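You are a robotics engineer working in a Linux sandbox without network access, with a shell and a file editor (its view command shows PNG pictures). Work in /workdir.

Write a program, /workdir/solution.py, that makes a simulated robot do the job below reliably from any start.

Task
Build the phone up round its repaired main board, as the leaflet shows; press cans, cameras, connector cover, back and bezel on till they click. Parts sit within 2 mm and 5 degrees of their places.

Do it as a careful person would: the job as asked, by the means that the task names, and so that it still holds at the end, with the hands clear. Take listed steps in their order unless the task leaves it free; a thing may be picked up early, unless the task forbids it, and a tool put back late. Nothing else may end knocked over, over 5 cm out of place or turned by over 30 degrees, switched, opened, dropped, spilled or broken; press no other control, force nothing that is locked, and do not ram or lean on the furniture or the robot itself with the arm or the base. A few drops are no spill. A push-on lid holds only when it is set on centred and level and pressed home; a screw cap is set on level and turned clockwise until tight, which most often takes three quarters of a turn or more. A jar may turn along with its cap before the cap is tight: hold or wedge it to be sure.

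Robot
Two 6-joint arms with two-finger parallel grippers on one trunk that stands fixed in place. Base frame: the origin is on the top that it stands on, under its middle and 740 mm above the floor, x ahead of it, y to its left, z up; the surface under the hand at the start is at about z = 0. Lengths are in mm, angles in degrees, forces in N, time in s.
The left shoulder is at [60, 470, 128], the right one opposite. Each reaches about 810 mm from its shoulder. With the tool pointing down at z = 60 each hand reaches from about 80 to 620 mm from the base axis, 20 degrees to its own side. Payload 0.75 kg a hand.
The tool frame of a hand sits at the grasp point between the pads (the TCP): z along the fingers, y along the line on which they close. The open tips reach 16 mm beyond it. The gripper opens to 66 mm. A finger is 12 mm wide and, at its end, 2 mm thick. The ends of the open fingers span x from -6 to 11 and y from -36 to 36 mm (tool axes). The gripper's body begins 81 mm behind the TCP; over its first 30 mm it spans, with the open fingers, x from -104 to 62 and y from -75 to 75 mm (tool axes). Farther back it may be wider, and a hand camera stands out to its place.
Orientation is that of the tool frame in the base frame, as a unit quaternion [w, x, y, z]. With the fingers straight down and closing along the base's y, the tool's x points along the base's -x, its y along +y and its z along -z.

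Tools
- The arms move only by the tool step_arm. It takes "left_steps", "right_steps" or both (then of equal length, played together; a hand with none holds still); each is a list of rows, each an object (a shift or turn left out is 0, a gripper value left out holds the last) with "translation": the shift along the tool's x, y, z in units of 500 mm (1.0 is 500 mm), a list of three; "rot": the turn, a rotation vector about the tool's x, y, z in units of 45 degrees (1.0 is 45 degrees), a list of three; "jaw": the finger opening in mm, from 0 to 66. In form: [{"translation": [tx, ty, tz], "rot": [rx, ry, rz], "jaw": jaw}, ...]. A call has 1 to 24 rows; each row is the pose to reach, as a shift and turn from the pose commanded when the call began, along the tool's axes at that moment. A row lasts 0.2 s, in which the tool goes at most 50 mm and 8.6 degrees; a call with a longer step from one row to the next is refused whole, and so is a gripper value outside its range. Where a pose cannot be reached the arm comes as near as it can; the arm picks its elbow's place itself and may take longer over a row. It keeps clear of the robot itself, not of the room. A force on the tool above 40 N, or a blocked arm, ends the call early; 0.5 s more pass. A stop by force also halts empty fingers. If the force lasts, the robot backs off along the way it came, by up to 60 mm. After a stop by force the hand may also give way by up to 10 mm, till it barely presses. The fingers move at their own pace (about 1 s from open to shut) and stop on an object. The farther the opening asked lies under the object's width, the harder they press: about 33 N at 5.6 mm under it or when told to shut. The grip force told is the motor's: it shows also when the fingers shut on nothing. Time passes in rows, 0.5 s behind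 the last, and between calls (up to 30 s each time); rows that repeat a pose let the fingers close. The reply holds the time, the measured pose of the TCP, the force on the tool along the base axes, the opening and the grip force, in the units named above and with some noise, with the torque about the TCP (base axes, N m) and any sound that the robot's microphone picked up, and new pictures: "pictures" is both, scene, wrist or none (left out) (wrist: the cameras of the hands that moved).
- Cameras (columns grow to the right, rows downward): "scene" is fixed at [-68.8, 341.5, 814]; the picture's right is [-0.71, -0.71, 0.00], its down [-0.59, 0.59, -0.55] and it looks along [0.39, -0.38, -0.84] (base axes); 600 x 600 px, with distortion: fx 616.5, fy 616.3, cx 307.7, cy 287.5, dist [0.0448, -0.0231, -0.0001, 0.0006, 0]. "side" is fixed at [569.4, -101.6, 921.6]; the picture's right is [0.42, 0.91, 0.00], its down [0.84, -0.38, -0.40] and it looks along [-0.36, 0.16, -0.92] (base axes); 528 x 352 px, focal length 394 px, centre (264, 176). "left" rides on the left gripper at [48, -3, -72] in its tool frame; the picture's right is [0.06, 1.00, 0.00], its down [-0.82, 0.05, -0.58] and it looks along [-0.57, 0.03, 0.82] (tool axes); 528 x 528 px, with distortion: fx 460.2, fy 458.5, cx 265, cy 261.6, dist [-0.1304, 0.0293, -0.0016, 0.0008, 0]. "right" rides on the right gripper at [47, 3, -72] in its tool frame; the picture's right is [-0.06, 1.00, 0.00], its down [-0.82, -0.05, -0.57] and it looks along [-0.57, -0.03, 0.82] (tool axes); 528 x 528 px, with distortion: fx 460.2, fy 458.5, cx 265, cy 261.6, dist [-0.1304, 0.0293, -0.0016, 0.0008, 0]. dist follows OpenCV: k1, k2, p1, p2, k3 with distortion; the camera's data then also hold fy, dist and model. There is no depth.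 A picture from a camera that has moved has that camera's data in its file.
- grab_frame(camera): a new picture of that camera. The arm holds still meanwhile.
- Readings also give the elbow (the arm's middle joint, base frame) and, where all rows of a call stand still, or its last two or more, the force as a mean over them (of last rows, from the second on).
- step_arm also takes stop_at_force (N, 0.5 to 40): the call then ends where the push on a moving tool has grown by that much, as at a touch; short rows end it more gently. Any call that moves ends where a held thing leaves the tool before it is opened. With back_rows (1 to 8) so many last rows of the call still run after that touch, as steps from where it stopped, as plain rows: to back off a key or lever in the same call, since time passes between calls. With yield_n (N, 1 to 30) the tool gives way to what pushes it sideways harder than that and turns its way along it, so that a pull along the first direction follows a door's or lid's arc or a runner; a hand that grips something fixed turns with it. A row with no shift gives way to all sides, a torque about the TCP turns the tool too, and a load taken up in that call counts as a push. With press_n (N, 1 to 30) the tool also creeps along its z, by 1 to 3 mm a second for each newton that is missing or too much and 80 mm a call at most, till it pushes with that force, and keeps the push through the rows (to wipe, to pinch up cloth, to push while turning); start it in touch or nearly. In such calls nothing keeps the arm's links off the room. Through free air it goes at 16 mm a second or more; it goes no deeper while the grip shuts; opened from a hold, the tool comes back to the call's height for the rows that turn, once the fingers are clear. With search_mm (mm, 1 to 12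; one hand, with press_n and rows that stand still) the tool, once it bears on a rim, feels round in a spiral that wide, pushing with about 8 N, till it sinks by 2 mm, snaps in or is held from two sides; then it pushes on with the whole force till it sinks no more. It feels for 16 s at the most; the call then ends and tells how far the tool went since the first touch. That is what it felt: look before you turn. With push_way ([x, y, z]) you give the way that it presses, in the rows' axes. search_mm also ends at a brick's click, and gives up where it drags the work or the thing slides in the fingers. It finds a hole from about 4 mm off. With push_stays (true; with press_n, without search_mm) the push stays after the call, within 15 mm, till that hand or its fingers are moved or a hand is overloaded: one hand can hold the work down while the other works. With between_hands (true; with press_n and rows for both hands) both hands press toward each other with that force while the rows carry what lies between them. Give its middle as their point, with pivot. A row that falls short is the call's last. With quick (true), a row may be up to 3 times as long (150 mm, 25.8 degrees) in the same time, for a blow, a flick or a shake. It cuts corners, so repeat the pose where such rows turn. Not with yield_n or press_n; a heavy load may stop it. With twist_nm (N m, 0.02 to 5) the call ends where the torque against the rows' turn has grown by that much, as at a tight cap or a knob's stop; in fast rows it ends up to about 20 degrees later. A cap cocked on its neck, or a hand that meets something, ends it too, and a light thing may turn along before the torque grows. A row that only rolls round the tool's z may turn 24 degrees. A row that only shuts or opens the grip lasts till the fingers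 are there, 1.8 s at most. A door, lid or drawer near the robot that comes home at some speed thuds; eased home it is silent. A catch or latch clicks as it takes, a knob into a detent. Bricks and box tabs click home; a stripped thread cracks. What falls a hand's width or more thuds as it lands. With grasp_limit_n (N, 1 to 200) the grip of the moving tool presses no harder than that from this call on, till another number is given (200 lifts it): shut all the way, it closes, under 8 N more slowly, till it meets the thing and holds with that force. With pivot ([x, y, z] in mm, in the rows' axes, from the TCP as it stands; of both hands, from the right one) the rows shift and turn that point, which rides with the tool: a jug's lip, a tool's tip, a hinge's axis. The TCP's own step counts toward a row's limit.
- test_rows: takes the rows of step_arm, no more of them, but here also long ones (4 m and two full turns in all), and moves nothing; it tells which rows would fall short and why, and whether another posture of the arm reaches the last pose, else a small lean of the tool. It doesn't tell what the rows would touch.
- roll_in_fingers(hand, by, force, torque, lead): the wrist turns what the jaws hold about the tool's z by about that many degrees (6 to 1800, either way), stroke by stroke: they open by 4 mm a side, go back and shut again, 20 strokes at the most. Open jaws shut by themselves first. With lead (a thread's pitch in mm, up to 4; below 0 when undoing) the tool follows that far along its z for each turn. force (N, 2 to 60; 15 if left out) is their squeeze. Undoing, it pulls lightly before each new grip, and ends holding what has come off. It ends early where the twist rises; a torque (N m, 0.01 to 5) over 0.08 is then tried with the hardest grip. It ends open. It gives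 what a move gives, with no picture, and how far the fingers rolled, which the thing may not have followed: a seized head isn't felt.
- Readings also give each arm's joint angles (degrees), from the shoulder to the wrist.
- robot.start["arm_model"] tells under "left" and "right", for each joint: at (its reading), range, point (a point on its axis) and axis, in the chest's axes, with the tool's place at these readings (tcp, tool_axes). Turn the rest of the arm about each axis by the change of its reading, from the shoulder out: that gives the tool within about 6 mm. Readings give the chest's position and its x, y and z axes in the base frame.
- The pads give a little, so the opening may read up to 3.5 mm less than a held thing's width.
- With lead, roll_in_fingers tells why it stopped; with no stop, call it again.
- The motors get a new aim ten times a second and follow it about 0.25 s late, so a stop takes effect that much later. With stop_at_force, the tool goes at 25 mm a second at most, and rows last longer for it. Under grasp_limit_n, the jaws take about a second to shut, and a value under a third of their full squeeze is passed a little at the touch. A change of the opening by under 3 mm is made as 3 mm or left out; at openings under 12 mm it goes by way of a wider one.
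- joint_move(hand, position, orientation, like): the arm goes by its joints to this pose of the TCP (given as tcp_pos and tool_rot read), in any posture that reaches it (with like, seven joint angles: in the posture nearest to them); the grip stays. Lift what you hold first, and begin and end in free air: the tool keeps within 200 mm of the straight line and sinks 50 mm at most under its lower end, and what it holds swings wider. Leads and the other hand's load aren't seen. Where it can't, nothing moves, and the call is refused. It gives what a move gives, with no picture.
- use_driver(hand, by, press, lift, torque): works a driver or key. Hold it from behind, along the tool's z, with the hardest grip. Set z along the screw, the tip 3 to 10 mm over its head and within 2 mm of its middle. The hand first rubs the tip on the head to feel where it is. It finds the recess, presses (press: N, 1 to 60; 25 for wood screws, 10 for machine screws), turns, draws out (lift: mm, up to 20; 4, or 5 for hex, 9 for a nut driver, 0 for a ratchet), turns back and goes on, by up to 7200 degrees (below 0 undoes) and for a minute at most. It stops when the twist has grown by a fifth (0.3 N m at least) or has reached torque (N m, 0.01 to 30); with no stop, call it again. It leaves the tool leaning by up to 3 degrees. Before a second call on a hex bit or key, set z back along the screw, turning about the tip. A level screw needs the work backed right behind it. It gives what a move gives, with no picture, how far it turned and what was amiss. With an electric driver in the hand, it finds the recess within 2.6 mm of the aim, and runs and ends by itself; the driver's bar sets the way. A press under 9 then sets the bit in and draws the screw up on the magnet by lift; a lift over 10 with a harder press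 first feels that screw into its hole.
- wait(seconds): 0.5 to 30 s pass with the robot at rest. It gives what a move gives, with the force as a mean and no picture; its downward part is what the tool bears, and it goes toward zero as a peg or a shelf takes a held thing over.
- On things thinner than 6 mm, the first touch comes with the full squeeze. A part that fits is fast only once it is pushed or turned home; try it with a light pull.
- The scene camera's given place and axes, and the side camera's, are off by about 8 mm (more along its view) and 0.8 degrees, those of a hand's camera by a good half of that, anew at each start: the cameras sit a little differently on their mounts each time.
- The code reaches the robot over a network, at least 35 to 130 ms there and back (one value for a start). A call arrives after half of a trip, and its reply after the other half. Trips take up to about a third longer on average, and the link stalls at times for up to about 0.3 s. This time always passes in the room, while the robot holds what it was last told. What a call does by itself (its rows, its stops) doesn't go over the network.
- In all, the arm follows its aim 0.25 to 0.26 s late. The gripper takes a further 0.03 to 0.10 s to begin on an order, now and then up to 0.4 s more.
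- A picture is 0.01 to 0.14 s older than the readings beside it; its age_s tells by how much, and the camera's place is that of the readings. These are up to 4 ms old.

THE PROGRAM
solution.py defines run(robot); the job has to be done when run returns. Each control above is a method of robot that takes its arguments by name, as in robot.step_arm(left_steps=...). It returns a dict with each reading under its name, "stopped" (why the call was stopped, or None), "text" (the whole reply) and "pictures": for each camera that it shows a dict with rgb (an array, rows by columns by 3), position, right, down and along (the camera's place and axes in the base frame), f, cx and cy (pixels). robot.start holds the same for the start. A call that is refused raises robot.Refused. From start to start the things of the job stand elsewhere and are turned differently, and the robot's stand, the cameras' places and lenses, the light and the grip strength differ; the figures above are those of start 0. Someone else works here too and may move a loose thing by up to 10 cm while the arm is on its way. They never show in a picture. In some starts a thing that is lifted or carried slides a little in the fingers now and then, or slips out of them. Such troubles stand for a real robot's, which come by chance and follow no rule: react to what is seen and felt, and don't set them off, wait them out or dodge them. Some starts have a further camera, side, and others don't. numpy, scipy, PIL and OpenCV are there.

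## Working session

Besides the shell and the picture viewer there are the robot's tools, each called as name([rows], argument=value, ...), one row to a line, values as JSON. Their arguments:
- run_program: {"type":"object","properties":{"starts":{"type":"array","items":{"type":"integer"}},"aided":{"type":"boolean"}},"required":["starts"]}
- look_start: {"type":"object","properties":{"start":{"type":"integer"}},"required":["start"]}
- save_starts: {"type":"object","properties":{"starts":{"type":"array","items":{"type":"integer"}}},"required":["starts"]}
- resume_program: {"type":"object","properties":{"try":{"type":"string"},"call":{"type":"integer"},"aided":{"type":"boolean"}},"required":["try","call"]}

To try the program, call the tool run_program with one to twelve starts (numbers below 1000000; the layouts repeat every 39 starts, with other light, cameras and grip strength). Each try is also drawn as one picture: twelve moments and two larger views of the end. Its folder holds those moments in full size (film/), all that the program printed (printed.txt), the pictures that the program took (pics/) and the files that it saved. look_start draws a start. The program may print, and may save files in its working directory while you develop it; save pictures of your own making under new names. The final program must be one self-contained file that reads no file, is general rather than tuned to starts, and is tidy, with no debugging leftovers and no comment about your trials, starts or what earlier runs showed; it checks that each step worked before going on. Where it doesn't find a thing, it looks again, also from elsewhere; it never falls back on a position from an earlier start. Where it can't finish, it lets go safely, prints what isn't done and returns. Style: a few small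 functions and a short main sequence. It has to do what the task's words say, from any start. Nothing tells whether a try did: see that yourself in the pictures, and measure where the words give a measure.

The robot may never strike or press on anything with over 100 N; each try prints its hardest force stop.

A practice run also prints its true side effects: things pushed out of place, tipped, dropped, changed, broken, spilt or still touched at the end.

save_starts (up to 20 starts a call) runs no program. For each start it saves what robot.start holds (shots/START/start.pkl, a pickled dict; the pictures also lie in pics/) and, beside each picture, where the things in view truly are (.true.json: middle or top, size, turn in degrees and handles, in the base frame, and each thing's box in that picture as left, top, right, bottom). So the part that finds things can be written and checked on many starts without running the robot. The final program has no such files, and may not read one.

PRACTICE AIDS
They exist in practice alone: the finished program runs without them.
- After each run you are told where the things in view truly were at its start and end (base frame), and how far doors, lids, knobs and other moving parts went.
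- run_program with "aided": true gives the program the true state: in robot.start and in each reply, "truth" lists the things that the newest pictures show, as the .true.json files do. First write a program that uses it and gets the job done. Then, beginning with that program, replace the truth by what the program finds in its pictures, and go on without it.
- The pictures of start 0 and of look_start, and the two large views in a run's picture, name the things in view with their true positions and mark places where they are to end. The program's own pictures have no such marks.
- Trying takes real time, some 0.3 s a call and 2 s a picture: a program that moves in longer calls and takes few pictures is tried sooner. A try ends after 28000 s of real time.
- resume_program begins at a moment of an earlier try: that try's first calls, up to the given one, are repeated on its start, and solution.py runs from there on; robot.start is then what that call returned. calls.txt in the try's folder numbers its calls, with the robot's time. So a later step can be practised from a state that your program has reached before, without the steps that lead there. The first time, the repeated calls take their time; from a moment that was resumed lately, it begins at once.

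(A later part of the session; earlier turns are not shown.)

```bash
cd /workdir && cat src/70_parts.py src/80_main.py
```

```text
# ---------------------------------------------------------------- choosing a grip


@dataclass
class Part:
    name: str
    host: str
    seat: tuple  # where its underside belongs on the host
    across: bool = False  # the fingers close along its x, else along its y
    clicks: bool = False
    slides: bool = False  # it goes in from the side
    leeway: float = 1.4  # its shift from the seat and the height of a corner above it, added up
    askew: float = 3.5  # how far it may be turned there
    hold: tuple = (0, 0)
    depth: float = 4  # how far below its top the fingers reach
    squeeze: float = 10
    sure: float = SURE  # more, if something else on the bench looks much like it

    @property
    def side(self):
        return "left" if self.name in RESTS["left"][1] else "right"

    @property
    def body(self):
        return BODIES[self.name]

    @property
    def yaw(self):
        """How the hand is usually turned on it."""
        return 90 if self.across else 90 + 90 * SIGN[self.side]

    @property
    def home(self):
        return self.host, pose(self.seat)

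    @property
    def rest(self):
        return self.side + " mat", flat(*RESTS[self.side][1][self.name][:2], REST_TOP)


@dataclass
class Clip(Part):
    """A part that is pressed on, which also centres it."""
    clicks: bool = True
    leeway: float = 3.5


PARTS = [
    Part("main board", "frame", (0, 41.3, 25.1)),
    Clip("large can", "main board", (1, 5, 1.5)),
    Clip("small can", "main board", (20, -4, 1.5)),
    Clip("large camera", "main board", (-19, 8.9, 1.6)),
    Clip("small camera", "main board", (-19, -8.1, 1.6)),
    Clip("connector cover", "main board", (1, -13.5, 1.5), across=True),
    Part("coin motor", "frame", (-17, -42.1, 25.1), across=True, depth=3.2),
    Part("earpiece", "frame", (0, 66.8, 25.1), across=True, hold=(0, -1)),
    Part("charging board", "frame", (12.1, -61, 25.1)),
    Part("loudspeaker", "frame", (-17.4, -61, 25.1)),
    Part("battery", "frame", (0, -6.4, 25.1), depth=6, squeeze=25),
    Part("coil plate", "frame", (0, -6.4, 28.9), depth=7.5, askew=5),
    Part("SIM carrier", "frame", (19.3, -42.2, 25.1), slides=True, hold=(14.3, 0), depth=5, sure=.7),
    Clip("back", "frame", (0, 0, 31.2), across=True, depth=7.5, askew=.8, sure=.68),
    Clip("bezel", "back", (-19, 41.8, 1), across=True)]
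FINGER_SKIN = np.array([(x, y, -h) for h in (0, .7, 1.5, 3, 5, 8, 13, 20, 30)
                        for x in np.linspace(-5.3 - .37 * h, 5.2 + .2 * h, 12)
                        for y in np.linspace(.1 * h - .2, 1.9 + .445 * h, 4)])
PALM = np.array([(x, y, -98) for x in (-107, 60) for y in (-75, 75)])


def above(T, height):
    return flat(z=height) @ T


def grip_on(body, hold, depth, yaw, lean):
    """The tips' pose on a body, with the middle of what they touch at the hold."""
    rot = facing(yaw, -lean)
    downhill = rot[:, 0] * (-1 if rot[2, 0] > 0 else 1)
    touch = min(10, depth / (1e-6 - downhill[2]))
    return pose((*(hold - downhill[:2] * (5 - touch / 2)), body.tops[1] - depth - 5 * downhill[2]), rot)


def width_in(body, grip):
    """How wide the body is where the fingers close on it."""
    points = carry(inv(grip), body.points)
    return np.ptp(points[np.abs(points[:, 0]) < 6.5, 1])


def headroom(bench, arm, part, tips, openings):
    """How far this pose of the tips must be raised for the hand to clear all but the part."""
    skin = np.vstack([PALM, *(finger for opening in openings for finger in arm.both(FINGER_SKIN, opening))])
    return bench.sunk(carry(tips, skin), part.name).max()


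def reaches(arm, elbow, *goals):
    """Whether the tips can go to these poses and rise from them, with the elbow bent by so much and the wrist free."""
    postures = (arm.angles(above(T, height)) for T in goals for height in (0, 30))
    return all(q is not None and q[2] > elbow and abs(q[5]) < HIGHEST[5] - 8 for q in postures)


def try_grip(bench, arm, part, goal, hold, yaw, least):
    """The most upright grip of this kind that takes the part to a goal, and the depth it lacks for want of room."""
    here, there = bench.world.at(part.name), bench.world.at(goal[0]) @ goal[1]
    for lean in range(least, 45, 4):
        grip = grip_on(part.body, hold, part.depth, yaw, lean)
        width = width_in(part.body, grip)
        if width < WIDE - 4 and reaches(arm, 50 - lean / 2, here @ grip, there @ grip):
            lack = max(headroom(bench, arm, part, here @ grip, (width, width + 3, min(width + 6, WIDE))), 0)
            return above(grip, lack), lack
    return None, np.inf


def choose_grip(bench, part):
    """An arm, a grip and where to take the part: its seat if that can be done, else its rest."""
    grip, lack = try_grip(bench, bench.arms[part.side], part, part.home, part.hold, part.yaw, 20 * part.slides)
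    if lack < .3:
        return bench.arms[part.side], grip, part.home
    choices, goals = [], [part.rest] if part.slides else [part.home, part.rest]
    for arm, goal, turned, aside in product(bench.arms.values(), goals, (0, 180, 90, 270), (0, -.4, .4, -.75, .75)):
        hold = aside * (part.body.half - 1) * turn("z", part.yaw + turned)[:2, 0]
        grip, lack = try_grip(bench, arm, part, goal, hold, part.yaw + turned, 0)
        depth, kind = part.depth - lack, (part.name, turned % 180, *hold.round())
        if depth > .5:
            fall = headroom(bench, arm, part, bench.world.at(goal[0]) @ goal[1] @ grip, [width_in(part.body, grip) + 2])
            cost = max(fall - depth, -3) / 3 + (180 - tilt_of(grip)) / 40 + 2 * (goal[0] != part.host) + turned / 900
            merit = min(depth, 3) - 2 * aside ** 2 - cost - bench.tried.count(kind) / 2
            choices.append((merit, (kind, arm, grip, goal)))
    if not choices:
        raise Trouble(f"the {part.name} cannot be gripped where it lies")
    kind, *choice = best_of(choices)
    bench.tried.append(kind)
    return choice


# ---------------------------------------------------------------- picking, placing and pressing

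CRUISE = 44
WALL, NOSE = 31.75, -12.6  # the frame's side with the SIM slot, and the carrier's inner end
# The way of the SIM carrier into its slot: how far out from its seat, and how far above it.
SLOT_WAY = (28, 1), (26.5, .8), (25.3, .7), (23.8, .6), (22.2, .2), (20.4, .1), (18.4, .1), (16.4, .1)


def travel(arm, goal):
    """Up, across and down to a pose; the hand turns the way that its wrist allows."""
    up, over = (above(T, max(CRUISE - T[2, 3], 0)) for T in (arm.world.at(arm.tips), goal))
    halfway = pose((up + over)[:3, 3] / 2, arm.reached((arm.q + arm.must_reach(over)) / 2)[:3, :3])
    arm.go(up, halfway, over, goal, pace=20)


def rise(arm, height):
    arm.go(above(arm.world.at(arm.tips), height), pace=8)


def pick(bench, part, grip):
    world, arm, name = bench.world, bench.arm, part.name
    width = width_in(part.body, grip)

    def goal(height=0):
        return world.at(name) @ above(grip, height)
    arm.jaw = spread = width + (10 if headroom(bench, arm, part, goal(), (width + 8, width + 10)) < 0 else 6)
    travel(arm, goal(30))
    bench.check(name, (1.5, 1.5, 0, 0, 0, 2.5))
    arm.go(goal(11))
    bench.check(name, (.4, .4, 0, 0, 0, 1))
    arm.settle(goal(part.depth + 1), .7, 1, 1)
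    for _ in range(3):
        arm.settle(goal(), .6, .4, 1)
        bench.check(name, (.3, .3, 0, 0, 0, .7))
        arm.settle(goal(), .4, .25, 1)
        if pinch(bench, part, grip):
            arm.held = arm.opening
            return world.move(name, arm.tips, (.1, .1, .1, .5, .5, .3))
        arm.grip(spread)
    raise Trouble(f"the {name} was not gripped")


def pinch(bench, part, grip):
    """Shut the fingers on a part, which centres it between them. Tells whether they hold it as meant."""
    world, arm, name = bench.world, bench.arm, part.name
    before, closing = world.at(arm.tips, name), np.abs(grip[:2, 1])
    arm.grip(0, 6, grasp_limit_n=part.squeeze)
    jolt, miss = (gap(T, world.at(arm.tips, name))[:3] for T in (before, grip))
    good = abs(miss[2]) < 1.2 and norm(miss[:2]) < 1.5 and abs(arm.opening - width_in(part.body, grip)) < 2.2
    world.loosen(name, (*(closing + .15 + np.abs(jolt[:2])), .05, .3, .3, 1.5))
    if good:
        world.correct(name, arm.tips, Fit(inv(grip), 1, None, np.diag([*100 * closing, 0, 0, 0, 4]), np.zeros(6)))
    bench.look(*bench.under(name))
    return good


def place(bench, part, host, seat):
    """Let the part go just above its seat, as low as the fingers have room for."""
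    world, arm, name = bench.world, bench.arm, part.name
    ground, openings = bench.under(host), arm.opening + np.array([.3, 3.3])

    def goal(height):
        seated = world.at(host) @ seat @ world.at(arm.tips, name)
        return above(seated, max(headroom(bench, arm, part, seated, openings) + .5, 1.2) + height)

    def look():
        return bench.look(*ground, name, steady="frame")  # in the part's shadow, a rib's two edges look alike
    travel(arm, goal(16))
    for below in ground[1:]:
        world.loosen(below, STIRRED)
    if not look().keys() & ground and host == part.host:
        raise Trouble(f"the {host} is not where it should be")
    arm.go(goal(7))
    for height, across, within in (1, .6, 1), (0, .25, .4), (0, .25, .4):
        look()
        arm.settle(goal(height), across, within)
    let_go(bench, part, host, seat)


def tipped(bench, part):
    """The poses in which a part that belongs in a pocket may lie with a side up on its rim."""
    if part.clicks or bench.world.parent[part.name] != part.host:
        return []
    seat = bench.world.at(part.host) @ pose(part.seat)
    return [resting(bench, part.name, seat @ flat(*way)) for way in product((-1.5, 0, 1.5), repeat=2)]


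def let_go(bench, part, host, seat):
    arm = bench.arm
    arm.grip(arm.opening + 3.3)
    bench.world.put(part.name, host, seat, np.zeros(6))
    rise(arm, 25)
    arm.grip(WIDE)
    bench.check(part.name, (1, 1, .7, 1.5, 1.5, 2.5), tipped(bench, part))


def square(bench, part):
    """Turn a plate on its seat without lifting it, as the fingers catch only the top of its edges there."""
    arm = bench.use(bench.arms[part.side])
    grip, _ = try_grip(bench, arm, part, part.home, part.hold, part.yaw, 0)
    if grip is None:
        raise Trouble(f"the {part.name} is out of reach")
    pick(bench, part, grip)
    for _ in range(2):
        arm.roll(-offset(bench.world, part)[5])
    let_go(bench, part, *part.home)


def poke(arm, point, yaw):
    """The pose of the tips on this point: flat on it, unless the arm would be at full stretch."""
    out = point[:2] - arm.shoulder
    heading = np.degrees(np.arctan2(out[1], out[0]))
    if yaw is not None:
        heading += (yaw - heading + 90) % 180 - 90
    for lean in range(0, 41, 2):
        rot = facing(heading, -lean)
        touch = pose(point - min(1 + .75 * lean, 4) * rot[:, 0], rot)
        if reaches(arm, 42 - 10 * (lean > 2), touch):
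            break
    return touch


@contextmanager
def tips_on(bench, part, spread, jaw=0, yaw=None):
    """Bring the tips down on the part's middle; afterwards rise, note a click, and see where the part lies."""
    world, name = bench.world, part.name
    arm = bench.use(bench.nearest(world.at(name)[:3, 3]))

    def touch(height):
        return above(poke(arm, carry(world.at(name), (0, 0, part.body.crown)), yaw), height)
    arm.jaw, heard = WIDE, arm.clicks
    travel(arm, touch(22))
    bench.check(name, STIRRED)
    arm.go(touch(12))
    bench.look(*bench.under(name))
    arm.grip(jaw, 6)
    arm.settle(touch(3), .7, 1, 2)
    arm.settle(touch(.7), .4, .4, 2)
    try:
        yield arm
        arm.push(arm.q, np.zeros(3))
        arm.go(touch(25), pace=8)
    finally:
        if arm.clicks > heard and part.clicks:
            bench.fast.add(name)
            world.put(name, *part.home, STIRRED)
    arm.grip(WIDE)
    bench.check(name, spread, tipped(bench, part))


def press(bench, part):
    """Push on the part, harder and harder, till it clicks."""
    with tips_on(bench, part, (.7, .7, .5, 1.5, 1.5, 1.5)) as arm:
        q, heard = arm.q, arm.clicks
        for force in range(4, 33, 4):
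            arm.push(q, np.array([0, 0, -force]))
            if arm.clicks > heard or norm(arm.reply[arm.side + "_force"]) > 33:
                break


def spin(bench, part):
    """Turn a part that lies askew on its seat, with a fingertip on each of its ends."""
    world, name = bench.world, part.name
    jaw = 2 * part.body.half[0 if part.across else 1] - 8
    with tips_on(bench, part, (1, 1, .7, 1.5, 1.5, 5), jaw, yaw_of(world.at(part.host)) + part.yaw) as arm:
        yaw = offset(world, part)[5]
        back = -np.clip(yaw, -8, 8)
        arm.push(arm.q, np.array([0, 0, -7]))
        arm.roll(back)
        world.put(name, part.host, flat(*part.seat, yaw + .7 * back), np.zeros(6))


def drag(bench, part):
    """Slide a part to its seat, and downhill, with the fingertips on it; the seat stops it."""
    world, name = bench.world, part.name
    with tips_on(bench, part, (2.5, 2.5, 1, 2, 2, 2.5)) as arm:
        downhill = np.clip(50 * world.at(name)[:2, 2], -1.5, 1.5)
        way = gap(world.at(name), world.at(part.host) @ pose(part.seat))[:2] + downhill
        arm.rub(way + 2 * unit(way))
        world.put(name, part.host, flat(*part.seat, offset(world, part)[5]), np.zeros(6))


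def slide_in(bench, part):
    """Feed the SIM carrier into its slot, till it stays there by itself."""
    world, arm, name = bench.world, bench.arm, part.name
    dipped = twist(np.array([0, 0, 0, -1.2, -5, 0]))  # only its inner end may touch, or it would tip the frame

    def goal(out, up):
        return (world.at("frame") @ flat(out, 0, up) @ pose(part.seat) @ flat(NOSE) @ dipped @ flat(-NOSE)
                @ world.at(arm.tips, name))
    travel(arm, goal(35, 20))
    world.loosen("frame", STIRRED)
    bench.look("jig", "frame", name)
    arm.go(goal(31, 4))
    bench.look("jig", "frame", name)
    try:
        for out, up in SLOT_WAY:
            arm.settle(goal(out, up), .4, .3, .8 if out > 26 else 9, carry(world.at(name, arm.tips), (NOSE, 0, 0)))
            world.loosen(name, (.05, .05, .1, .1, .5, .1))
            world.loosen("frame", np.multiply((.1, .1, .05, .05, .05, .1), out < 25))
            if len(bench.look("jig", "frame", name).keys() - {"jig"}) < 2 or offset(world, part)[0] > out + 2.5:
                raise Trouble("it does not go into its slot")
    except Trouble:
        if offset(world, part)[0] > 19:  # farther in, it can be let go and pushed on
            arm.go(shifted(world.at(arm.tips), np.r_[14 * world.at("frame")[:3, 0], 0, 0, 0]), pace=4)
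            raise
    arm.grip(arm.opening + 7.5)
    world.move(name, "frame", np.zeros(6))
    arm.go(shifted(world.at(arm.tips), np.r_[12 * world.at("frame")[:3, 0], 0, 0, 0]))
    bench.check(name, (1, .3, 1.5, 1.5, 7, 1))


def push_in(bench, part):
    """Push the SIM carrier home by shutting the fingers astride the frame's side; they move truer than the arm."""
    world, arm, name = bench.world, bench.use(bench.arms[part.side]), part.name
    line = pose((WALL, part.seat[1], 25.7), turn("y", 8))  # the outer tip's way: it rises, as the carrier's end must
    start = offset(world, part)[0]

    def astride(height):
        return above(world.at("frame") @ line @ pose((max(start, 14) + 3 - WIDE / 2, 0, 0), facing(90)), height)

    def middle():
        return (inv(line) @ world.at(arm.tips, "frame"))[0, 3]

    def check():
        bench.check("frame" if hidden(world, part) else name, (.6, .3, .4, .5, 1.5, .7))
    arm.jaw = WIDE
    travel(arm, astride(20))
    check()
    arm.go(astride(8))
    for height in 4, 0, 0:
        bench.look("jig", "frame")
        arm.settle(astride(height), .4, .3, 1)
    for out in (out for out in (13, 6, .3) if out < max(start, 1)):
        arm.grip(2 * (out - middle()), 5)
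        world.put(name, "frame", flat(out) @ pose(part.seat), (1.8, .2, 0, 0, 0, .2))  # it may run on by itself
        check()
    if middle() + arm.opening / 2 < 1.3:
        bench.fast.add(name)
    arm.grip(WIDE)
    rise(arm, 20)


# ---------------------------------------------------------------- the job


def offset(world, part):
    """How far the part is from its seat."""
    return untwist(inv(pose(part.seat)) @ world.at(part.name, part.host))


def seated(world, part):
    """Whether the part lies in its place, or so that a push will take it there."""
    off = offset(world, part)
    if part.slides:
        return (np.abs(off) < (20, 2, 2, 10, 10, 10)).all()
    shift, proud = norm(off[:2]), off[2] + np.abs(twist(off)[2, :2]) @ (part.body.half - 1)
    return shift < 1.6 and shift + proud < part.leeway and abs(off[5]) < part.askew


def flush(world, part):
    """Whether the part is a thin plate that lies flat on the phone, near its seat."""
    off = offset(world, part)
    return part.body.tops.max() < 1.2 and off[2] > -.8 and (np.abs(off) < (15, 15, 4, 6, 6, 12)).all()


def perched(world, part):
    """Whether the part has come down on the rim of its pocket."""
    return not part.clicks and (np.abs(offset(world, part)) < (3.5, 3.5, 5, 32, 32, 8)).all()


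def hidden(world, part):
    """Whether the carrier is so far in its slot that its card no longer shows."""
    return part.slides and seated(world, part) and offset(world, part)[0] < 10


def done(bench, part):
    return part.name in bench.fast if part.clicks or part.slides else seated(bench.world, part)


def fetch(bench, part):
    """Pick the part up and bring it to its seat, or first to its rest for a better grip."""
    arm, grip, (host, seat) = choose_grip(bench, part)
    ground = bench.under(part.name)
    bench.use(arm)
    pick(bench, part, grip)
    rise(arm, 28)
    bench.look(*ground)
    if part.slides and host == part.host:
        slide_in(bench, part)
    else:
        place(bench, part, host, seat)


def next_step(bench, part, taken):
    """The first step that suits the part's place, unless it has just failed three times running."""
    world = bench.world
    if part.slides:
        return push_in if seated(world, part) else fetch
    off = np.abs(offset(world, part))
    near = part.clicks and (off < (2.5, 2.5, 4, 8, 8, 30)).all()
    steps = {press: seated(world, part), square: near and flush(world, part),
             drag: flush(world, part) or perched(world, part), spin: near and off[5] > part.askew}
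    return next((step for step, suits in steps.items() if suits and taken[-3:] != [step] * 3), fetch)


def free_hand(bench, part):
    """Get clear of the work, and lay the part down if the hand still has it."""
    world, arm, name = bench.world, bench.arm, part.name
    taken, last = world.parent[name] == arm.tips, world.at(name)
    if not taken and arm.opening > 3:
        arm.grip(arm.opening + 4)
    arm.withdraw()
    if taken and arm.opening < arm.held - 4:
        world.put(name, None, last, np.zeros(6))
    elif taken:
        host, seat = part.rest if arm.side == part.side else part.home
        world.loosen(name, (.5, .5, 1, 3, 3, 2))
        bench.recheck(bench.under(host)[0])
        place(bench, part, host, seat)
    arm.grip(WIDE)


def recover(bench, part):
    """Free the hand and see anew where things are."""
    free_hand(bench, part)
    bench.recheck("jig")
    bench.world.loosen("frame", (.7, .7, 0, 0, 0, .7))
    for _ in bench.vantages(bench.world.at("frame")[:3, 3] + (0, 0, 25), 190):
        if "frame" not in bench.look("jig", "frame") and part.name != "back":  # which may lie on it and hide it
            bench.world.loosen("frame", (2, 2, 2, 1.5, 1.5, 2))
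    if part.name not in bench.fast and not hidden(bench.world, part):
        bench.use(bench.arms[part.side])
        bench.recheck(part.side + " mat")
        find(bench, part)


def install(bench, part):
    taken, astray = [], False
    for _ in range(16):
        try:
            if astray:
                recover(bench, part)
            astray = False
            if not done(bench, part):
                taken.append(next_step(bench, part, taken))
                taken[-1](bench, part)
            if done(bench, part):
                return
        except (Trouble, bench.robot.Refused) as trouble:
            print(f"{part.name}: {trouble}")
            astray = True
    free_hand(bench, part)
    raise Hopeless(f"the {part.name} would not go in")


def run(robot):
    bench, todo = Bench(robot), list(PARTS)
    try:
        bench.get_to_know()
        while todo:
            install(bench, todo[0])
            todo.pop(0)
        print("The phone is built up.")
    except (Trouble, Hopeless, robot.Refused) as reason:
        print(f"Not done, as {reason}:", ", ".join(part.name for part in todo))
    with suppress(Trouble, robot.Refused):
        bench.arm.park()
```

```bash
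cd /workdir && cat src/60_bench.py src/35_models.py
```

```text
# ---------------------------------------------------------------- the bench

SEEN = .45  # the share of a thing's edges that must meet the picture
# The middle of the stretch of table that is searched for each, at the height of what shows of it.
BASES = {"jig": (300, 0, 22), "left mat": (300, 200, 10), "right mat": (300, -200, 10)}
# Spreads of a pose: along x, y and z, then about them.
ROUGH = 40, 40, .3, .05, .05, 10
LAID = .7, .7, .1, .3, .3, 1.5
STIRRED = .2, .2, 0, 0, 0, .2
NUDGED = .6, .6, 0, 0, 0, .5
SLID = .2, .2, 1.5, 2, 2, .5


def facing(yaw, pitch=0):
    """Fingers down, turned about the vertical and leaning about the line on which they close."""
    return turn("z", yaw) @ turn("y", pitch) @ DOWN


class Bench:
    """The arms and all that is known of the things before them."""

    def __init__(self, robot):
        self.robot, self.world, self.bodies = robot, World(), {}
        self.arms = {side: Arm(robot, self.world, side) for side in SIGN}
        self.arm, self.view = self.arms["left"], None  # the one at work, and its newest picture
        self.fast = set()  # the parts that have been pushed home
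        self.tried = []  # the unusual grips that have been used
        self.add("jig", JIG, None, np.eye(4), np.zeros(6))
        self.add("frame", FRAME, "jig", np.eye(4), (.4, .4, .1, .1, .1, .3))
        for side, (_, rests) in RESTS.items():
            self.add(side + " mat", MATS[side], None, np.eye(4), np.zeros(6))
            for name, rest in rests.items():
                self.add(name, BODIES[name], side + " mat", flat(*rest[:2], REST_TOP), LAID)

    def add(self, name, body, parent, T, spread):
        self.bodies[name] = body
        self.world.put(name, parent, T, spread)

    def use(self, arm):
        """Work with this arm from now on, with the other out of its way."""
        if arm is not self.arm:
            self.arm.park()
        self.arm = arm
        return arm

    def nearest(self, point):
        return min(self.arms.values(), key=lambda arm: norm(arm.shoulder - point[:2]))

    def under(self, name):
        """The things on which this one rests, from the bottom up, and itself."""
        return [other for other, _ in self.world.chain(name)[1:]]

    def sunk(self, points, but):
        """How deep each point lies in the things on the bench, apart from one."""
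        depth = -points[:, 2]
        for name in self.bodies.keys() - self.upon(but):
            body, local = self.bodies[name], carry(inv(self.world.at(name)), points)
            depth = np.maximum(depth, body.tops[body.at(local[:, :2])] - local[:, 2])
        return depth

    def upon(self, name):
        """This thing and all that it carries."""
        return [other for other in self.bodies if name in dict(self.world.chain(other))]

    def fit(self, name, T=None, doubt=None):
        """Fit a thing to the newest picture, by default from where it is thought to be."""
        camera = self.arm.camera
        scene = {other: (body, self.world.at(other, camera)) for other, body in self.bodies.items()}
        if T is None:
            T, doubt = scene[name][1], self.world.doubt(name, camera)
        scene.update({other: (self.bodies[other], T @ self.world.at(other, name)) for other in self.upon(name)})
        fits = [self.view.edges(self.bodies[name], T, scene.values(), gleam).fit(T, doubt) for gleam in GLEAMS]
        return max(fits, key=lambda fit: np.nan_to_num(fit.share))

    def refit(self, name, rough, spread):
        """Fit a thing from a rough pose in the base frame."""
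        first = self.fit(name, inv(self.world.at(self.arm.camera)) @ rough, np.diag(np.square(spread)))
        return self.fit(name, first.pose, np.diag(np.square(spread) / 16))

    def look(self, *names, steady=None):
        """Correct the poses of these things by a new picture. Tells which of them were seen, and how well."""
        self.view, seen = self.arm.see(), {}
        for name in names:
            fit = self.fit(name)
            if fit.share < .8 and name not in (*BASES, steady):
                fit = self.follow(name, fit)
            if fit.share > SEEN:
                self.world.correct(name, self.arm.camera, fit)
                seen[name] = fit.share
        return seen

    def check(self, name, spread, rivals=()):
        """Make sure that a thing lies where it is thought to, within about this spread, or else near a rival pose."""
        world, parent = self.world, self.world.parent[name]
        for below in self.under(name)[1:-1]:
            world.loosen(below, STIRRED)
        world.loosen(name, spread)
        share = self.look(*self.under(name)).get(name, 0)
        fits = [self.refit(name, T, lying(T)) for T in rivals]
        if better := [(fit.share, fit.pose) for fit in fits if fit.share > max(share + .1, .62)]:
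            world.put(name, parent, world.at(self.arm.camera, parent) @ best_of(better), LAID)
        elif not share:
            raise Trouble(f"the {name} is not where it should be")

    def follow(self, name, fit):
        """A better fit, if a held part has slid down between the fingers or a lying one has been nudged."""
        world, camera = self.world, self.arm.camera
        held = world.parent[name] == self.arm.tips
        spread = SLID if held else NUDGED
        moved = self.fit(name, world.at(name, camera), world.doubt(name, camera) + np.diag(np.square(spread)))
        if moved.share > max(fit.share + .13, SEEN + .13 * norm(moved.move[:2])) and (moved.move[2] < -.6 or not held):
            world.loosen(name, spread)
            return moved
        return fit

    def pattern(self, name):
        return plan_of([(self.bodies[other], self.world.at(other, name)) for other in self.upon(name)])

    def overlook(self):
        """Rough places of the jig and the mats, from the scene camera; an arm may hide one in either picture."""
        replies = self.robot.start, self.robot.grab_frame(camera="scene")
        views = [View(reply["pictures"]["scene"]) for reply in replies]
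        for name, middle in BASES.items():
            found = best_of(find for view in views for find in view.spot(view.given, self.pattern(name), middle, 220))
            self.world.put(name, None, level(found), ROUGH)

    def vantages(self, point, distance):
        """Turn the camera on a point, from one side after another."""
        for yaw in np.array([55, 18, 88]) * SIGN[self.arm.side]:
            for pitch in 10, 0, -10, -20, -30:
                rot = facing(yaw, pitch)
                q = self.arm.angles(pose(point - rot @ (np.array([-.33, 0, .94]) * distance - (-45, 0, 89)), rot))
                if q is not None and q[2] > 42:
                    self.arm.swing(q)
                    yield
                    break

    def recognise(self, name, middle):
        """The best fit of the jig or a mat round a point in a new picture, if there is any."""
        self.view = self.arm.see()
        finds = ranked(self.view.spot(self.world.at(self.arm.camera), self.pattern(name), middle, 120))[:3]
        fits = [(score, self.refit(name, level(found), (5, 5, 10, 3, 3, 3))) for score, found in finds]
        return best_of([(0, None), *((score + fit.share, fit) for score, fit in fits if fit.share > SEEN)])

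    def survey(self, name):
        """Find the jig or a mat with the hand's camera: round its rough place, else in its stretch of table."""
        world, camera = self.world, self.arm.camera
        for middle in carry(world.at(name), (0, 0, BASES[name][2])), np.array(BASES[name]):
            for _ in self.vantages(middle, 260):
                if fit := self.recognise(name, middle):
                    miss = untwist(inv(fit.pose) @ world.at(name, camera))
                    if miss @ solve(world.doubt(name, camera) + np.eye(6), miss) > 16:
                        world.put(name, None, level(world.at(camera) @ fit.pose), ROUGH)
                    return world.correct(name, camera, fit)
        raise Trouble(f"the {name} was not found")

    def recheck(self, name):
        """Search for the jig or a mat if it no longer shows in its place, though a fallen part may just hide it."""
        if not any(self.look(name) for _ in self.vantages(self.world.at(name)[:3, 3], 260)):
            with suppress(Trouble):
                self.survey(name)

    def gauge_fingers(self):
        """Look at the open and the half-shut fingers over one ground after another, asking a little less each time."""
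        points = np.add(BASES[self.arm.side + " mat"], [(0, 0, 0), (-50, 50, 0), (-50, -50, 0)])
        for jaw, share in (WIDE, .92), (30, .85):
            self.arm.grip(jaw)
            grounds = (point for point in points for _ in self.vantages(point, 260))
            if not any(self.arm.see_fingers(share - k / 50) for k, _ in enumerate(grounds)):
                raise Trouble("the fingers were not made out")
        self.arm.grip(WIDE)

    def get_to_know(self):
        """Find everything, and learn how each arm truly stands to it."""
        for arm in self.arms.values():
            arm.swing(PARKED)
        self.overlook()
        for side in "right", "left":
            self.use(self.arms[side])
            self.gauge_fingers()
            self.survey(side + " mat")
            self.survey("jig")
            self.check("frame", STIRRED)


# ---------------------------------------------------------------- the kit (mm; y runs to the phone's top)

TABLE, MAT, PINK, WHITE = (90, 115, 95), (200, 195, 180), (185, 112, 122), (232, 230, 222)
STEEL, SHINY, TIN, FLOOR = (140, 140, 142), (185, 183, 178), (140, 140, 135), (92, 96, 100)
DARK, BLACK, GREY, LENS = (42, 42, 42), (22, 22, 22), (80, 80, 82), (30, 35, 65)
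BLUE, NAVY, TEAL, CYAN = (45, 60, 175), (35, 58, 90), (40, 80, 88), (50, 138, 143)
GOLD, ORANGE, RED, GREEN = (190, 140, 40), (205, 125, 40), (200, 45, 50), (85, 130, 95)
METALS = STEEL, SHINY, TIN, GOLD
GLEAMS = 1, 1.35, 1.8  # how much brighter metal may look, where it mirrors the light
BOTH = (-1, 1)


def box(w, h, top, colour, x=0, y=0, r=0):
    return x, y, w, h, r, top, colour


def disc(d, top, colour, x=0, y=0):
    return x, y, d, d, d / 2, top, colour


JIG = Body(0, [
    box(111.7, 195.7, 8, STEEL, r=8), box(51, 128, 22, BLACK),
    *[disc(7.2, 9.8, SHINY, 46 * u, 86 * v) for u in BOTH for v in BOTH],
    *[box(7, 13.5, 24.7, BLUE, 36.2 * u, y, .8) for u in BOTH for y in (62, -12)],
    *[box(35.5, 9.2, 26.2, BLUE, 0, 79.2 * v, .8) for v in BOTH]])
FRAME = Body(22.5, [
    box(63.5, 147.3, 31.4, TEAL, r=5.4), box(57.5, 141.3, 25.1, FLOOR, r=3.3),
    *[box(21.8, 9, 27.3, DARK, 18 * u, 66.2) for u in BOTH], box(57.5, 1.5, 27.3, DARK, y=61.9),
    *[box(57.5, 1.5, top, DARK, y=y) for y, top in ((20.8, 30.3), (-33.7, 30.2), (-50.5, 27.3))],
    *[box(1.4, 54.5, 30.3, DARK, 28.2 * u, -6.45) for u in BOTH], box(1.5, 20, 27.3, DARK, -5.25, -60.7),
    disc(14.3, 26.4, DARK, -17, -42.1), disc(10.5, 25.1, FLOOR, -17, -42.1),
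    box(22.6, 15.3, 27.7, SHINY, 16.3, -42.2)])
SHAPES = {
    "main board": [
        box(56.7, 38, 1.5, NAVY, r=2), box(7.1, 11.2, 4.7, GREY, 21.5, 12.5, .5),
        box(15, 15, 1.9, SHINY, -19, 8.9), box(13.2, 13.2, 1.6, NAVY, -19, 8.9),
        box(12.5, 12.5, 1.9, SHINY, -19, -8.1), box(10.7, 10.7, 1.6, NAVY, -19, -8.1),
        box(6.4, 2.2, 1.8, GOLD, -19, 8.9), box(5.1, 2.2, 1.8, GOLD, -19, -8.1),
        box(17.9, 20, 2.1, SHINY, 1, 5), box(15.6, 17.6, 2, DARK, 1, 5),
        box(9.9, 11.9, 2.1, SHINY, 20, -4), box(7.6, 9.6, 2, DARK, 20, -4),
        box(17.8, 4.9, 2.1, GOLD, 1, -13.5), box(15.6, 2.6, 2, DARK, 1, -13.5)],
    "large can": [box(19.9, 22, 2.4, TIN), *[disc(1, 2.4, DARK, 5 * u, 6 * v) for u in BOTH for v in BOTH]],
    "small can": [box(11.8, 14, 2.4, TIN), disc(1, 2.4, DARK)],
    "large camera": [box(12.4, 12.4, 3.6, DARK), box(12.2, 12.2, 3.8, TIN), disc(9.4, 4.1, DARK)],
    "small camera": [box(10, 10, 3.3, DARK), box(9.8, 9.8, 3.5, GOLD), disc(7.5, 3.9, DARK)],
    "connector cover": [box(20, 6.9, 2.2, ORANGE)],
    "coin motor": [disc(9.7, 3.5, TIN), disc(7.1, 3.6, RED)],
    "earpiece": [box(12.7, 6.8, 3.8, SHINY), box(9.5, 3.5, 3.9, DARK)],
    "charging board": [box(32.5, 18.7, .9, GREEN, r=2.2), box(8.5, 6.8, 3.5, SHINY, -11, -5.2, 1),
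                       box(11.1, 4, 1.2, DARK, 7, 4.1)],
    "loudspeaker": [box(21.9, 18.5, 4.7, DARK, r=2.8), box(15.1, 11.2, 4.9, TIN), box(11, 7, 5, GREY)],
    "battery": [box(53, 51.5, 4.1, WHITE, r=1.5), box(52.7, 7.7, 4.1, GOLD, y=21.6)],
    "coil plate": [box(53.7, 51.8, .7, DARK, r=1), disc(43.6, .9, ORANGE), disc(19.7, .9, DARK)],
    "SIM carrier": [box(23.2, 13, 1.4, TIN, -1, r=2), box(12.4, 9, 1.5, WHITE, -1), box(7.9, 6.3, 1.5, GOLD, -1.6),
                    box(2.4, 14.9, 2.2, TEAL, 11.3)],
    "back": [box(60.3, 144.4, 1, CYAN, r=5), disc(8.8, 1, DARK, -19, 50.3), disc(7, 1, DARK, -19, 33.3)],
    "bezel": [box(16.8, 32.9, 2.1, BLACK, r=2.6), disc(12.2, 2.4, TIN, y=8.5), disc(9.7, 2.4, LENS, y=8.5),
              disc(9, 2.4, TIN, y=-8.5), disc(6.5, 2.4, LENS, y=-8.5)]}
# Per hand: the width of its mat, and for each part its place on the mat and the size of its rest.
RESTS = {
    "left": (169.9, {
        "main board": (-35, -85, 41, 18), "earpiece": (48, 35, 7.8, 15.8), "coin motor": (45, -85, 15.9, 6.8),
        "loudspeaker": (-40, 90, 27.9, 9.9), "charging board": (30, 90, 39.9, 9.9),
        "large can": (-45, -20, 27.9, 10.8), "small can": (0, -20, 19.8, 7.9),
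        "connector cover": (48, -20, 8.8, 15.8), "large camera": (-45, 35, 17.8, 7.8),
        "small camera": (0, 35, 15.8, 6.8)}),
    "right": (189.9, {
        "back": (45, -30, 30, 100), "battery": (-50, -80, 31, 31), "coil plate": (-50, 0, 31, 31),
        "SIM carrier": (-62, 85, 14.8, 21.8), "bezel": (10, 90, 8.9, 39.8)})}
REST_TOP = 13
MATS = {side: Body(0, [box(width, 249.9, 5, MAT, r=6.3),
                       *[box(w, h, REST_TOP, PINK, x, y, .5) for x, y, w, h in rests.values()]])
        for side, (width, rests) in RESTS.items()}
BODIES = {name: Body(0, shapes) for name, shapes in SHAPES.items()}
```

```bash
cd /workdir && cat src/50_arm.py dev/log.py dev/e26.py
```

```text
# A finger's outline near its tip, from the middle of the tip's edge: far side, tip, near side.
FINGER = np.array([[(-5.9, .2, -2.4), (-24.5, 5.4, -53)], [(3.4, 0, 0), (-3.4, -.1, 0)],
                   [(9.6, 12.25, -23.85), (5.3, 2.5, -1.9)]])
FINGER_HULL = np.array([(-5.6, -.6, .6), (5.5, -.6, .6), (5.5, 2.2, .6), (-30, 6, -64), (15.5, 23, -48),
                        (-30, 70, -64), (15.5, 70, -48)])
TIPS = pose((3, 0, 17.3))
FINE, IDLE = [0, 2, 4], [1, 3, 5]
PARKED = backward("left", pose((250, 380, 217), DOWN))


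class Arm:
    """Moves the fingertips to true poses, by a model of the arm that the pictures keep correcting."""

    def __init__(self, robot, world, side):
        self.robot, self.world, self.side = robot, world, side
        self.shoulder = links(side, np.zeros(6))[0][:2, 3]
        self.joints = [f"{side} joint {k}" for k in range(6)]
        self.tool, self.tips, self.camera = f"{side} tool", f"{side} tips", f"{side} camera"
        world.put(side, None, np.eye(4), (2, 2, 2, .3, .3, .3))
        for joint, parent, offset in zip(self.joints, [side] + self.joints, OFFSETS):
            world.put(joint, parent, np.eye(4), (1, 1, 1, *offset))
        self.q, self.clicks = None, 0
        self.held = 0  # the opening at which the fingers last took a part
        self.take(robot.start)
        self.aim, self.ordered, self.jaw = self.q, self.order(self.q), self.opening
        mount = inv(forward(side, self.q)) @ View(robot.start["pictures"][side]).given
        world.put(self.camera, self.tool, mount, (3.3, 3.3, 6, .4, .4, .4))
        world.put(self.tips, self.tool, TIPS, (1, .3, 1.5, .1, .2, .1))

    def note(self, tool):
        """Note a reading of the tool's pose."""
        q = backward(self.side, tool)
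        moved, self.q = np.zeros(6) if self.q is None else np.abs(q - self.q), q
        for joint, link, offset, way in zip(self.joints, links(self.side, q), OFFSETS, moved):
            self.world.nominal[joint] = link
            self.world.loosen(joint, np.r_[0, 0, 0, np.greater(offset, .2) * .008 * way ** .5])
        self.world.put(self.tool, self.joints[-1], np.eye(4), (.1, .1, .1, .05, .05, .05))

    def take(self, reply):
        turned = Rotation.from_quat(reply[self.side + "_tool_rot"], scalar_first=True).as_matrix()
        self.note(pose(reply[self.side + "_tcp_pos"], turned))
        self.reply, self.opening = reply, reply[self.side + "_opening"]
        for sound in re.findall("snap|click|pop", " ".join(re.findall("heard.*", reply.get("text", "")))):
            self.clicks += -1 if sound == "pop" else 1

    def picture(self):
        self.play([self.aim], pictures="wrist")
        return View(self.reply["pictures"][self.side])

    def see(self):
        """A picture from this hand, with the fingers blanked out."""
        view = self.picture()
        for hull in self.both(FINGER_HULL):
            uv = view.pixels(carry(self.world.at(self.tips, self.camera), hull))
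            cv2.fillConvexPoly(view.clear, cv2.convexHull(uv.astype(np.int32)), 0)
        return view

    def both(self, points, opening=None):
        """Points of one finger, for both fingers."""
        moved = points + (0, (self.opening if opening is None else opening) / 2, 0)
        return np.array([moved, moved * (1, -1, 1)])

    def see_fingers(self, share):
        """Learn where the fingers are before the camera, if this share of their outline stands out from the ground."""
        view, T = self.picture(), self.world.at(self.tips, self.camera)
        one, other = carry(T, self.both(FINGER))
        start, end = np.r_[one, other[:, ::-1]].transpose(1, 0, 2)
        points = np.linspace(start, end, 14).reshape(-1, 3)
        aside = view.aside(points, np.tile(end - start, (14, 1)))
        fit = Edges(view, T, points, aside, np.full(points.shape, 40.)).fit(T, self.world.doubt(self.tips, self.camera))
        if fit.share > share:
            self.world.correct(self.tips, self.camera, fit)
        return fit.share > share

    def reached(self, q):
        """Where the tips truly are at these joint readings."""
        T = self.world.at(self.side)
        for joint, link in zip(self.joints, links(self.side, q)):
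            T = T @ link @ self.world.error[joint]
        return T @ self.world.at(self.tips, self.joints[-1])

    def angles(self, goal):
        """The joint readings at which the tips truly have this pose, or None if it is out of reach."""
        q = plain = backward(self.side, goal @ inv(TIPS))
        for _ in range(4):
            q = q + plain - backward(self.side, self.reached(q) @ inv(TIPS))
        good = (q > LOWEST).all() and (q < HIGHEST).all() and norm((self.reached(q) - goal)[:3, 3]) < .3
        return q if good else None

    def order(self, aim):
        """The pose to command for the joints to rest at these angles."""
        return forward(self.side, aim - sag(aim))

    def arrive(self, aim, reply):
        self.take(reply)
        self.aim = self.q if reply["stopped"] else aim
        self.ordered = self.order(self.aim)
        if reply["stopped"]:
            raise Trouble(reply["stopped"].split(";")[0])

    def swing(self, aim):
        """Go to these joint angles through free air; this also fixes the pose from which later rows count."""
        T = self.order(aim)
        self.arrive(aim, self.robot.joint_move(
            hand=self.side, position=list(T[:3, 3]), like=list(np.insert(aim, 2, 0)),
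            orientation=list(Rotation.from_matrix(T[:3, :3]).as_quat(scalar_first=True))))

    def play(self, stations, pace=20, **options):
        """Aim the joints at each set of angles in turn, in rows of at most pace mm."""
        path, jaw = [], float(min(self.jaw, WIDE))
        for start, end in zip([self.aim] + stations, stations):
            way = gap(forward(self.side, start), forward(self.side, end))
            path += list(np.linspace(start, end, int(max(norm(way[:3]) / pace, norm(way[3:]) / 7)) + 2)[1:])
        for aims in (path[k:k + 24] for k in range(0, len(path), 24)):
            steps = [untwist(inv(self.ordered) @ self.order(q)) for q in aims]
            rows = [{"translation": list(v[:3] / 500), "rot": list(v[3:] / 45), "jaw": jaw} for v in steps]
            self.arrive(aims[-1], self.robot.step_arm(**{self.side + "_steps": rows}, **options))

    def must_reach(self, goal):
        q = self.angles(goal)
        if q is None:
            raise Trouble(f"the {self.side} hand cannot reach there")
        return q

    def lead(self, way, gain=6):
        """How far beyond its goal each joint is aimed, to get there against its friction."""
        return np.clip(gain * way, -.9 * band(self.q), .9 * band(self.q))

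    def go(self, *goals, pace=10):
        """Move the tips in straight lines through these poses; they stop within a few millimetres of the last."""
        here, q, stations = self.world.at(self.tips), self.q, []
        for goal in goals:
            way = gap(here, goal)
            count = int(max(norm(way[:3]), 2 * norm(way[3:])) / 35) + 1
            for k in range(1, count + 1):
                before, q = q, self.must_reach(shifted(here, way * k / count))
                lead = self.lead((q - before) * count)
                stations += [before + lead, q + lead] if k == 1 else [q + lead]
            here = goal
        self.play(stations + [stations[-1], q], pace)

    def settle(self, goal, across=.25, height=.4, spin=.4, point=(0, 0, 0)):
        """Ease the tips, or a point they carry, to a pose close by. One commanded orientation keeps the wrist quiet."""
        def missing():
            return carry(goal, point) - carry(self.world.at(self.tips), point)

        def near(slack):
            return norm(missing()[:2]) < across * slack and abs(missing()[2]) < height * slack

        for _ in range(6):
            if norm(missing()) < 3 and abs(gap(self.world.at(self.tips), goal)[5]) < spin:
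                break
            self.go(goal, pace=5)
        rest, lever, even = self.aim, self.lever(), np.eye(6)[:, FINE]
        turns = lever[3:] @ (np.eye(6) - sag_slope(self.q))
        even[IDLE] = -solve(turns[:, IDLE], turns[:, FINE])
        for k in range(20):
            blocked = (np.abs(rest - self.q) > band(self.q) + .45)[FINE].any()
            if blocked or near(1 + max(k - 8, 0) / 6):
                break
            miss = missing()
            miss[2] -= np.clip(miss[2], -height / 2, height / 2)
            need = np.zeros(6)
            need[FINE] = solve(lever[:3, FINE], miss)
            rest = self.slack(rest + even @ (.6 * need[FINE]))
            self.play([self.slack(rest + even @ self.lead(need, 3)[FINE])] * 2)
        self.aim = (rest + self.q) / 2 if blocked else rest

    def slack(self, aim):
        """This aim, with the shoulder's kept within its friction, as it would break loose with a jerk."""
        return np.r_[aim[0], np.clip(aim[1], *self.q[1] + np.array([-.6, .8]) * band(self.q)[1]), aim[2:]]

    def push(self, q, force):
        """Bend the joints so that the tips, which touch something at these readings, push on it with this force."""
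        bend = np.degrees(force @ np.degrees(self.lever()[:3]) / 1000 / STIFFNESS)
        self.play([q + bend + self.lead(bend, 1)] * 2, 3)

    def rub(self, way):
        """Creep this way with the tips, bearing lightly on what lies under them."""
        q, start = self.q, self.world.at(self.tips)
        joints = np.eye(6)[:, FINE] @ inv(self.lever()[:3, FINE])
        moved, along, length = np.zeros(6), unit(way), norm(way)
        for ahead in np.arange(0, length + 8, 1.3):
            aside = moved[:2] - along * (moved[:2] @ along)
            self.push(q + joints @ np.r_[ahead * along - aside, moved[2]], np.array([0, 0, -5]))
            moved = gap(start, self.world.at(self.tips))
            if moved[:2] @ along > length:
                break

    def roll(self, yaw):
        """Turn the tips about the vertical by the last joint alone."""
        need = np.eye(6)[5] * yaw / self.lever()[5, 5]
        self.play([np.r_[self.aim[:5], (self.q + need + self.lead(need))[5]]] * 2)

    def withdraw(self):
        """Rise clear of the work, whatever came before."""
        here = self.world.at(self.tips)
        inward = unit(self.shoulder - here[:2, 3])
        clear = flat(*inward * 15, max(80 - here[2, 3], 0)) @ here
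        self.play([self.q + backward(self.side, goal @ inv(TIPS)) - backward(self.side, here @ inv(TIPS))
                   for goal in (flat(z=min(20, (clear - here)[2, 3])) @ here, clear)], 8)
        self.swing(self.aim)

    def park(self):
        if self.aim is not PARKED:
            self.withdraw()
            self.swing(PARKED)

    def lever(self):
        """How a degree of each joint moves the tips."""
        here = self.reached(self.q)
        return np.stack([gap(here, self.reached(self.q + e / 100)) * 100 for e in np.eye(6)], 1)

    def grip(self, jaw, rows=3, **options):
        self.jaw = jaw
        self.play([self.aim] * rows, **options)


def sag_slope(q):
    return np.stack([sag(q + e) - sag(q) for e in np.eye(6)], 1)


def gap(here, there):
    """The shift and the turn from one pose to another, in the base's axes."""
    return np.r_[(there - here)[:3, 3], untwist(there @ inv(here))[3:]]


def shifted(here, way):
    """The pose that lies this gap away."""
    return pose(here[:3, 3] + way[:3], twist(way)[:3, :3] @ here[:3, :3])


import pickle, time, os, copy
np.set_printoptions(precision=2,suppress=True,linewidth=200)
LOG=[]; SHOTS=[0]
def dump(): pickle.dump(LOG, open('log.pkl','wb')); pickle.dump(LOOKS, open('looks.pkl','wb'))
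def _draw(view,edges,fit,tag):
    if not hasattr(view,'canvas'):
        view.canvas=cv2.resize(np.clip(255*(view.rgb.clip(0)/255.)**0.65,0,255).astype(np.uint8),None,fx=2,fy=2,interpolation=cv2.INTER_CUBIC); SHOTS[0]+=1; view.no=SHOTS[0]
    if len(edges.points)>1:
        uv,n,_=edges.project(fit.pose); d,w=edges.offsets(uv,n,2.5)
        for p,dd,ww in zip(uv,d,w):
            q=tuple(np.round((p+.5)*2-.5).astype(int)); col=(0,255,0) if ww>.1 and abs(dd)<.6 else (255,255,0) if ww>.1 and abs(dd)<1.2 else (255,0,0)
            cv2.rectangle(view.canvas,q,(q[0]+1,q[1]+1),col,-1)
    cv2.imwrite('v%03d.jpg'%view.no,view.canvas[::-1,::-1,::-1],[1,88])
_efit=Edges.fit; TAG=['fingers']; LOOKS=[]; PICS=[0]
def _report(f,t):
    _draw(f.edges.view,f.edges,f,TAG[0])
    print('  v%03d %-16s n%4d share %.2f'%(f.edges.view.no,TAG[0],len(f.edges.points),f.share),f.move,'sd',np.sqrt(np.diag(f.doubt))[[0,1,2,5]],'%.1fs'%t,'g%d'%f.k)
KK=[0]
def _fit(self,T,doubt):
    f=_efit(self,T,doubt); f.edges=self; f.doubt=doubt; f.k=KK[0]; KK[0]+=1
    if TAG[0]=='fingers': _report(f,0)
    return f
Edges.fit=_fit
_bfit=Bench.fit
def _bf(self,name,*a):
    view,arm=self.view,self.arm; TAG[0]=name; KK[0]=0; t=time.process_time(); f=_bfit(self,name,*a); _report(f,time.process_time()-t); TAG[0]='fingers'
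    LOOKS.append(dict(no=view.no,pic=view.pic,side=arm.side,name=name,scene={o:self.world.at(o,arm.camera) for o in self.bodies},doubt=f.doubt,pose=f.pose,share=f.share,clear=cv2.imencode('.png',view.clear)[1],camera=self.world.at(arm.camera),tips=self.world.at(arm.tips,arm.camera),opening=arm.opening))
    return f
Bench.fit=_bf
_pic=Arm.picture
def _pc(self):
    v=_pic(self); PICS[0]+=1; v.pic=PICS[0]; return v
Arm.picture=_pc
def snap(b,arm,tag=''):
    v=arm.see(); _draw(v,Edges(v,np.eye(4),np.zeros((0,3)),np.zeros((0,3)),None),None,tag); print('  v%03d snap'%v.no,tag)
    LOOKS.append(dict(no=v.no,pic=v.pic,name=tag,scene={o:b.world.at(o,arm.camera) for o in b.bodies},camera=b.world.at(arm.camera)))
_settle=Arm.settle
def _st(self,goal,*a,**k):
    t=self.reply['clock']; m0=gap(self.world.at(self.tips),goal); r=_settle(self,goal,*a,**k)
    print('  settle','%.0fs'%(self.reply['clock']-t),m0,'->',gap(self.world.at(self.tips),goal)); return r
Arm.settle=_st
_take=Arm.take; CALLS=[0]
def _tk(self,reply):
    _take(self,reply)
    known=('clock','left','right','chest','stops so far','stopped')
    extra=[l for l in reply.get('text','').split('\n') if not l.startswith(known)]
    if extra or reply.get('stopped'): print('  !! t=%.1f'%reply['clock'],(reply.get('stopped') or '')[:90],extra)
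_arr=Arm.arrive
def _ar(self,aim,reply):
    try: _arr(self,aim,reply)
    finally: LOG.append(dict(t=reply['clock'],side=self.side,q=self.q,aim=aim,tips=self.world.at(self.tips),F=reply[self.side+'_force'],M=reply[self.side+'_moment'],o=self.opening,gf=reply[self.side+'_gripper_force']))
Arm.arrive=_ar
Arm.take=_tk
def keep(b,tag):
    r=b.robot; b.robot=None
    for a in b.arms.values(): a.robot=None
    pickle.dump((b.world.__dict__,{s:{k:v for k,v in a.__dict__.items() if k!='world'} for s,a in b.arms.items()}),open(f'state_{tag}.pkl','wb'))
    b.robot=r
    for a in b.arms.values(): a.robot=r
    print('== kept',tag,'at t=',max(a.reply['clock'] for a in b.arms.values()))
def quiet(run):
    import io,contextlib,traceback
    def go(robot):
        buf=open('full.txt','w')
        with contextlib.redirect_stdout(buf):
            try: run(robot)
            except Exception: traceback.print_exc(file=buf)
        buf.close(); dump()
        print(''.join(l for l in open('full.txt') if not l.startswith(('  v','  settle','==','  ok','  !!'))))
    return go

def now(b): return max(a.reply['clock'] for a in b.arms.values())
def _wrap(fn,after):
    f=globals()[fn]
    def g(b,*a,**k):
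        print('== %s t=%.0f'%(fn,now(b)),getattr(a[0],'name',a[0]),b.arm.side)
        r=f(b,*a,**k); after(b,r,*a); return r
    globals()[fn]=g
def _a_pick(b,r,part,grip): print('  ok held',part.name,b.arm.opening,untwist(b.world.at(b.arm.tips,part.name))[:3],'tilt %.0f'%(180-tilt_of(b.world.at(b.arm.tips))))
def _a_pinch(b,r,part,grip):
    if not r: print('regrip',part.name,b.arm.opening,gap(grip,b.world.at(b.arm.tips,part.name))[:3])
def _a_place(b,r,part,host,seat): print('  ok' if seated(b.world,part) or 'MIS' in globals() else 'BAD','placed',part.name,'on',host,untwist(inv(seat)@b.world.at(part.name,host)))
def _a_press(b,r,part): print('  ok' if part.name in b.fast else 'BAD','pressed',part.name,b.arm.side,PUSH,offset(b.world,part))
def _a_push(b,r,part): print('  ok' if part.name in b.fast else 'BAD','pushed',offset(b.world,part))
def _a_choose(b,r,part):
    if abs(r[1][2,3]+5*-abs(r[1][2,0])-part.body.tops[1]+part.depth)>.3 or r[0].side!=part.side: print('grip',part.name,r[0].side,r[1][:3,3],'yaw %.0f lean %.0f'%(yaw_of(r[1]),180-tilt_of(r[1])),r[2][0])
def _a_square(b,r,part): print('  ok','squared',part.name,b.arm.side,offset(b.world,part))
def _a_drag(b,r,part): print('  ok' if seated(b.world,part) else 'BAD','dragged',part.name,b.arm.side,offset(b.world,part))
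def _a_confirm(b,r,part,T): name=part.name; print('confirm',name,r,T[:3,3].round(),'->',b.world.at(name)[:3,3].round(1),'tilt %.0f t=%.0f'%(tilt_of(b.world.at(name)),now(b)))
for _n,_f in dict(pick=_a_pick,pinch=_a_pinch,place=_a_place,press=_a_press,push_in=_a_push,choose_grip=_a_choose,confirm=_a_confirm,drag=_a_drag,square=_a_square,spin=_a_square,slide_in=lambda *a:0,recover=lambda *a:0).items(): _wrap(_n,_f)
_push=Arm.push; PUSH=[0,0,0]
def _ps(self,q,force):
    at=self.reached(q); _push(self,q,force); print('  v push',force,gap(at,self.world.at(self.tips))[:3],self.reply[self.side+'_force'])
    if norm(force): PUSH[:]=int(norm(force)),int(q[2]),int(round(180-tilt_of(at)))
Arm.push=_ps
_fs=Bench.follow
def _fs2(self,name,fit):
    r=_fs(self,name,fit)
    if r is not fit: print('  ok slid' if self.world.parent[name]==self.arm.tips else '  ok nudged',name,r.move,'%.2f->%.2f'%(fit.share,r.share))
    return r
Bench.follow=_fs2
run=quiet(run)
```

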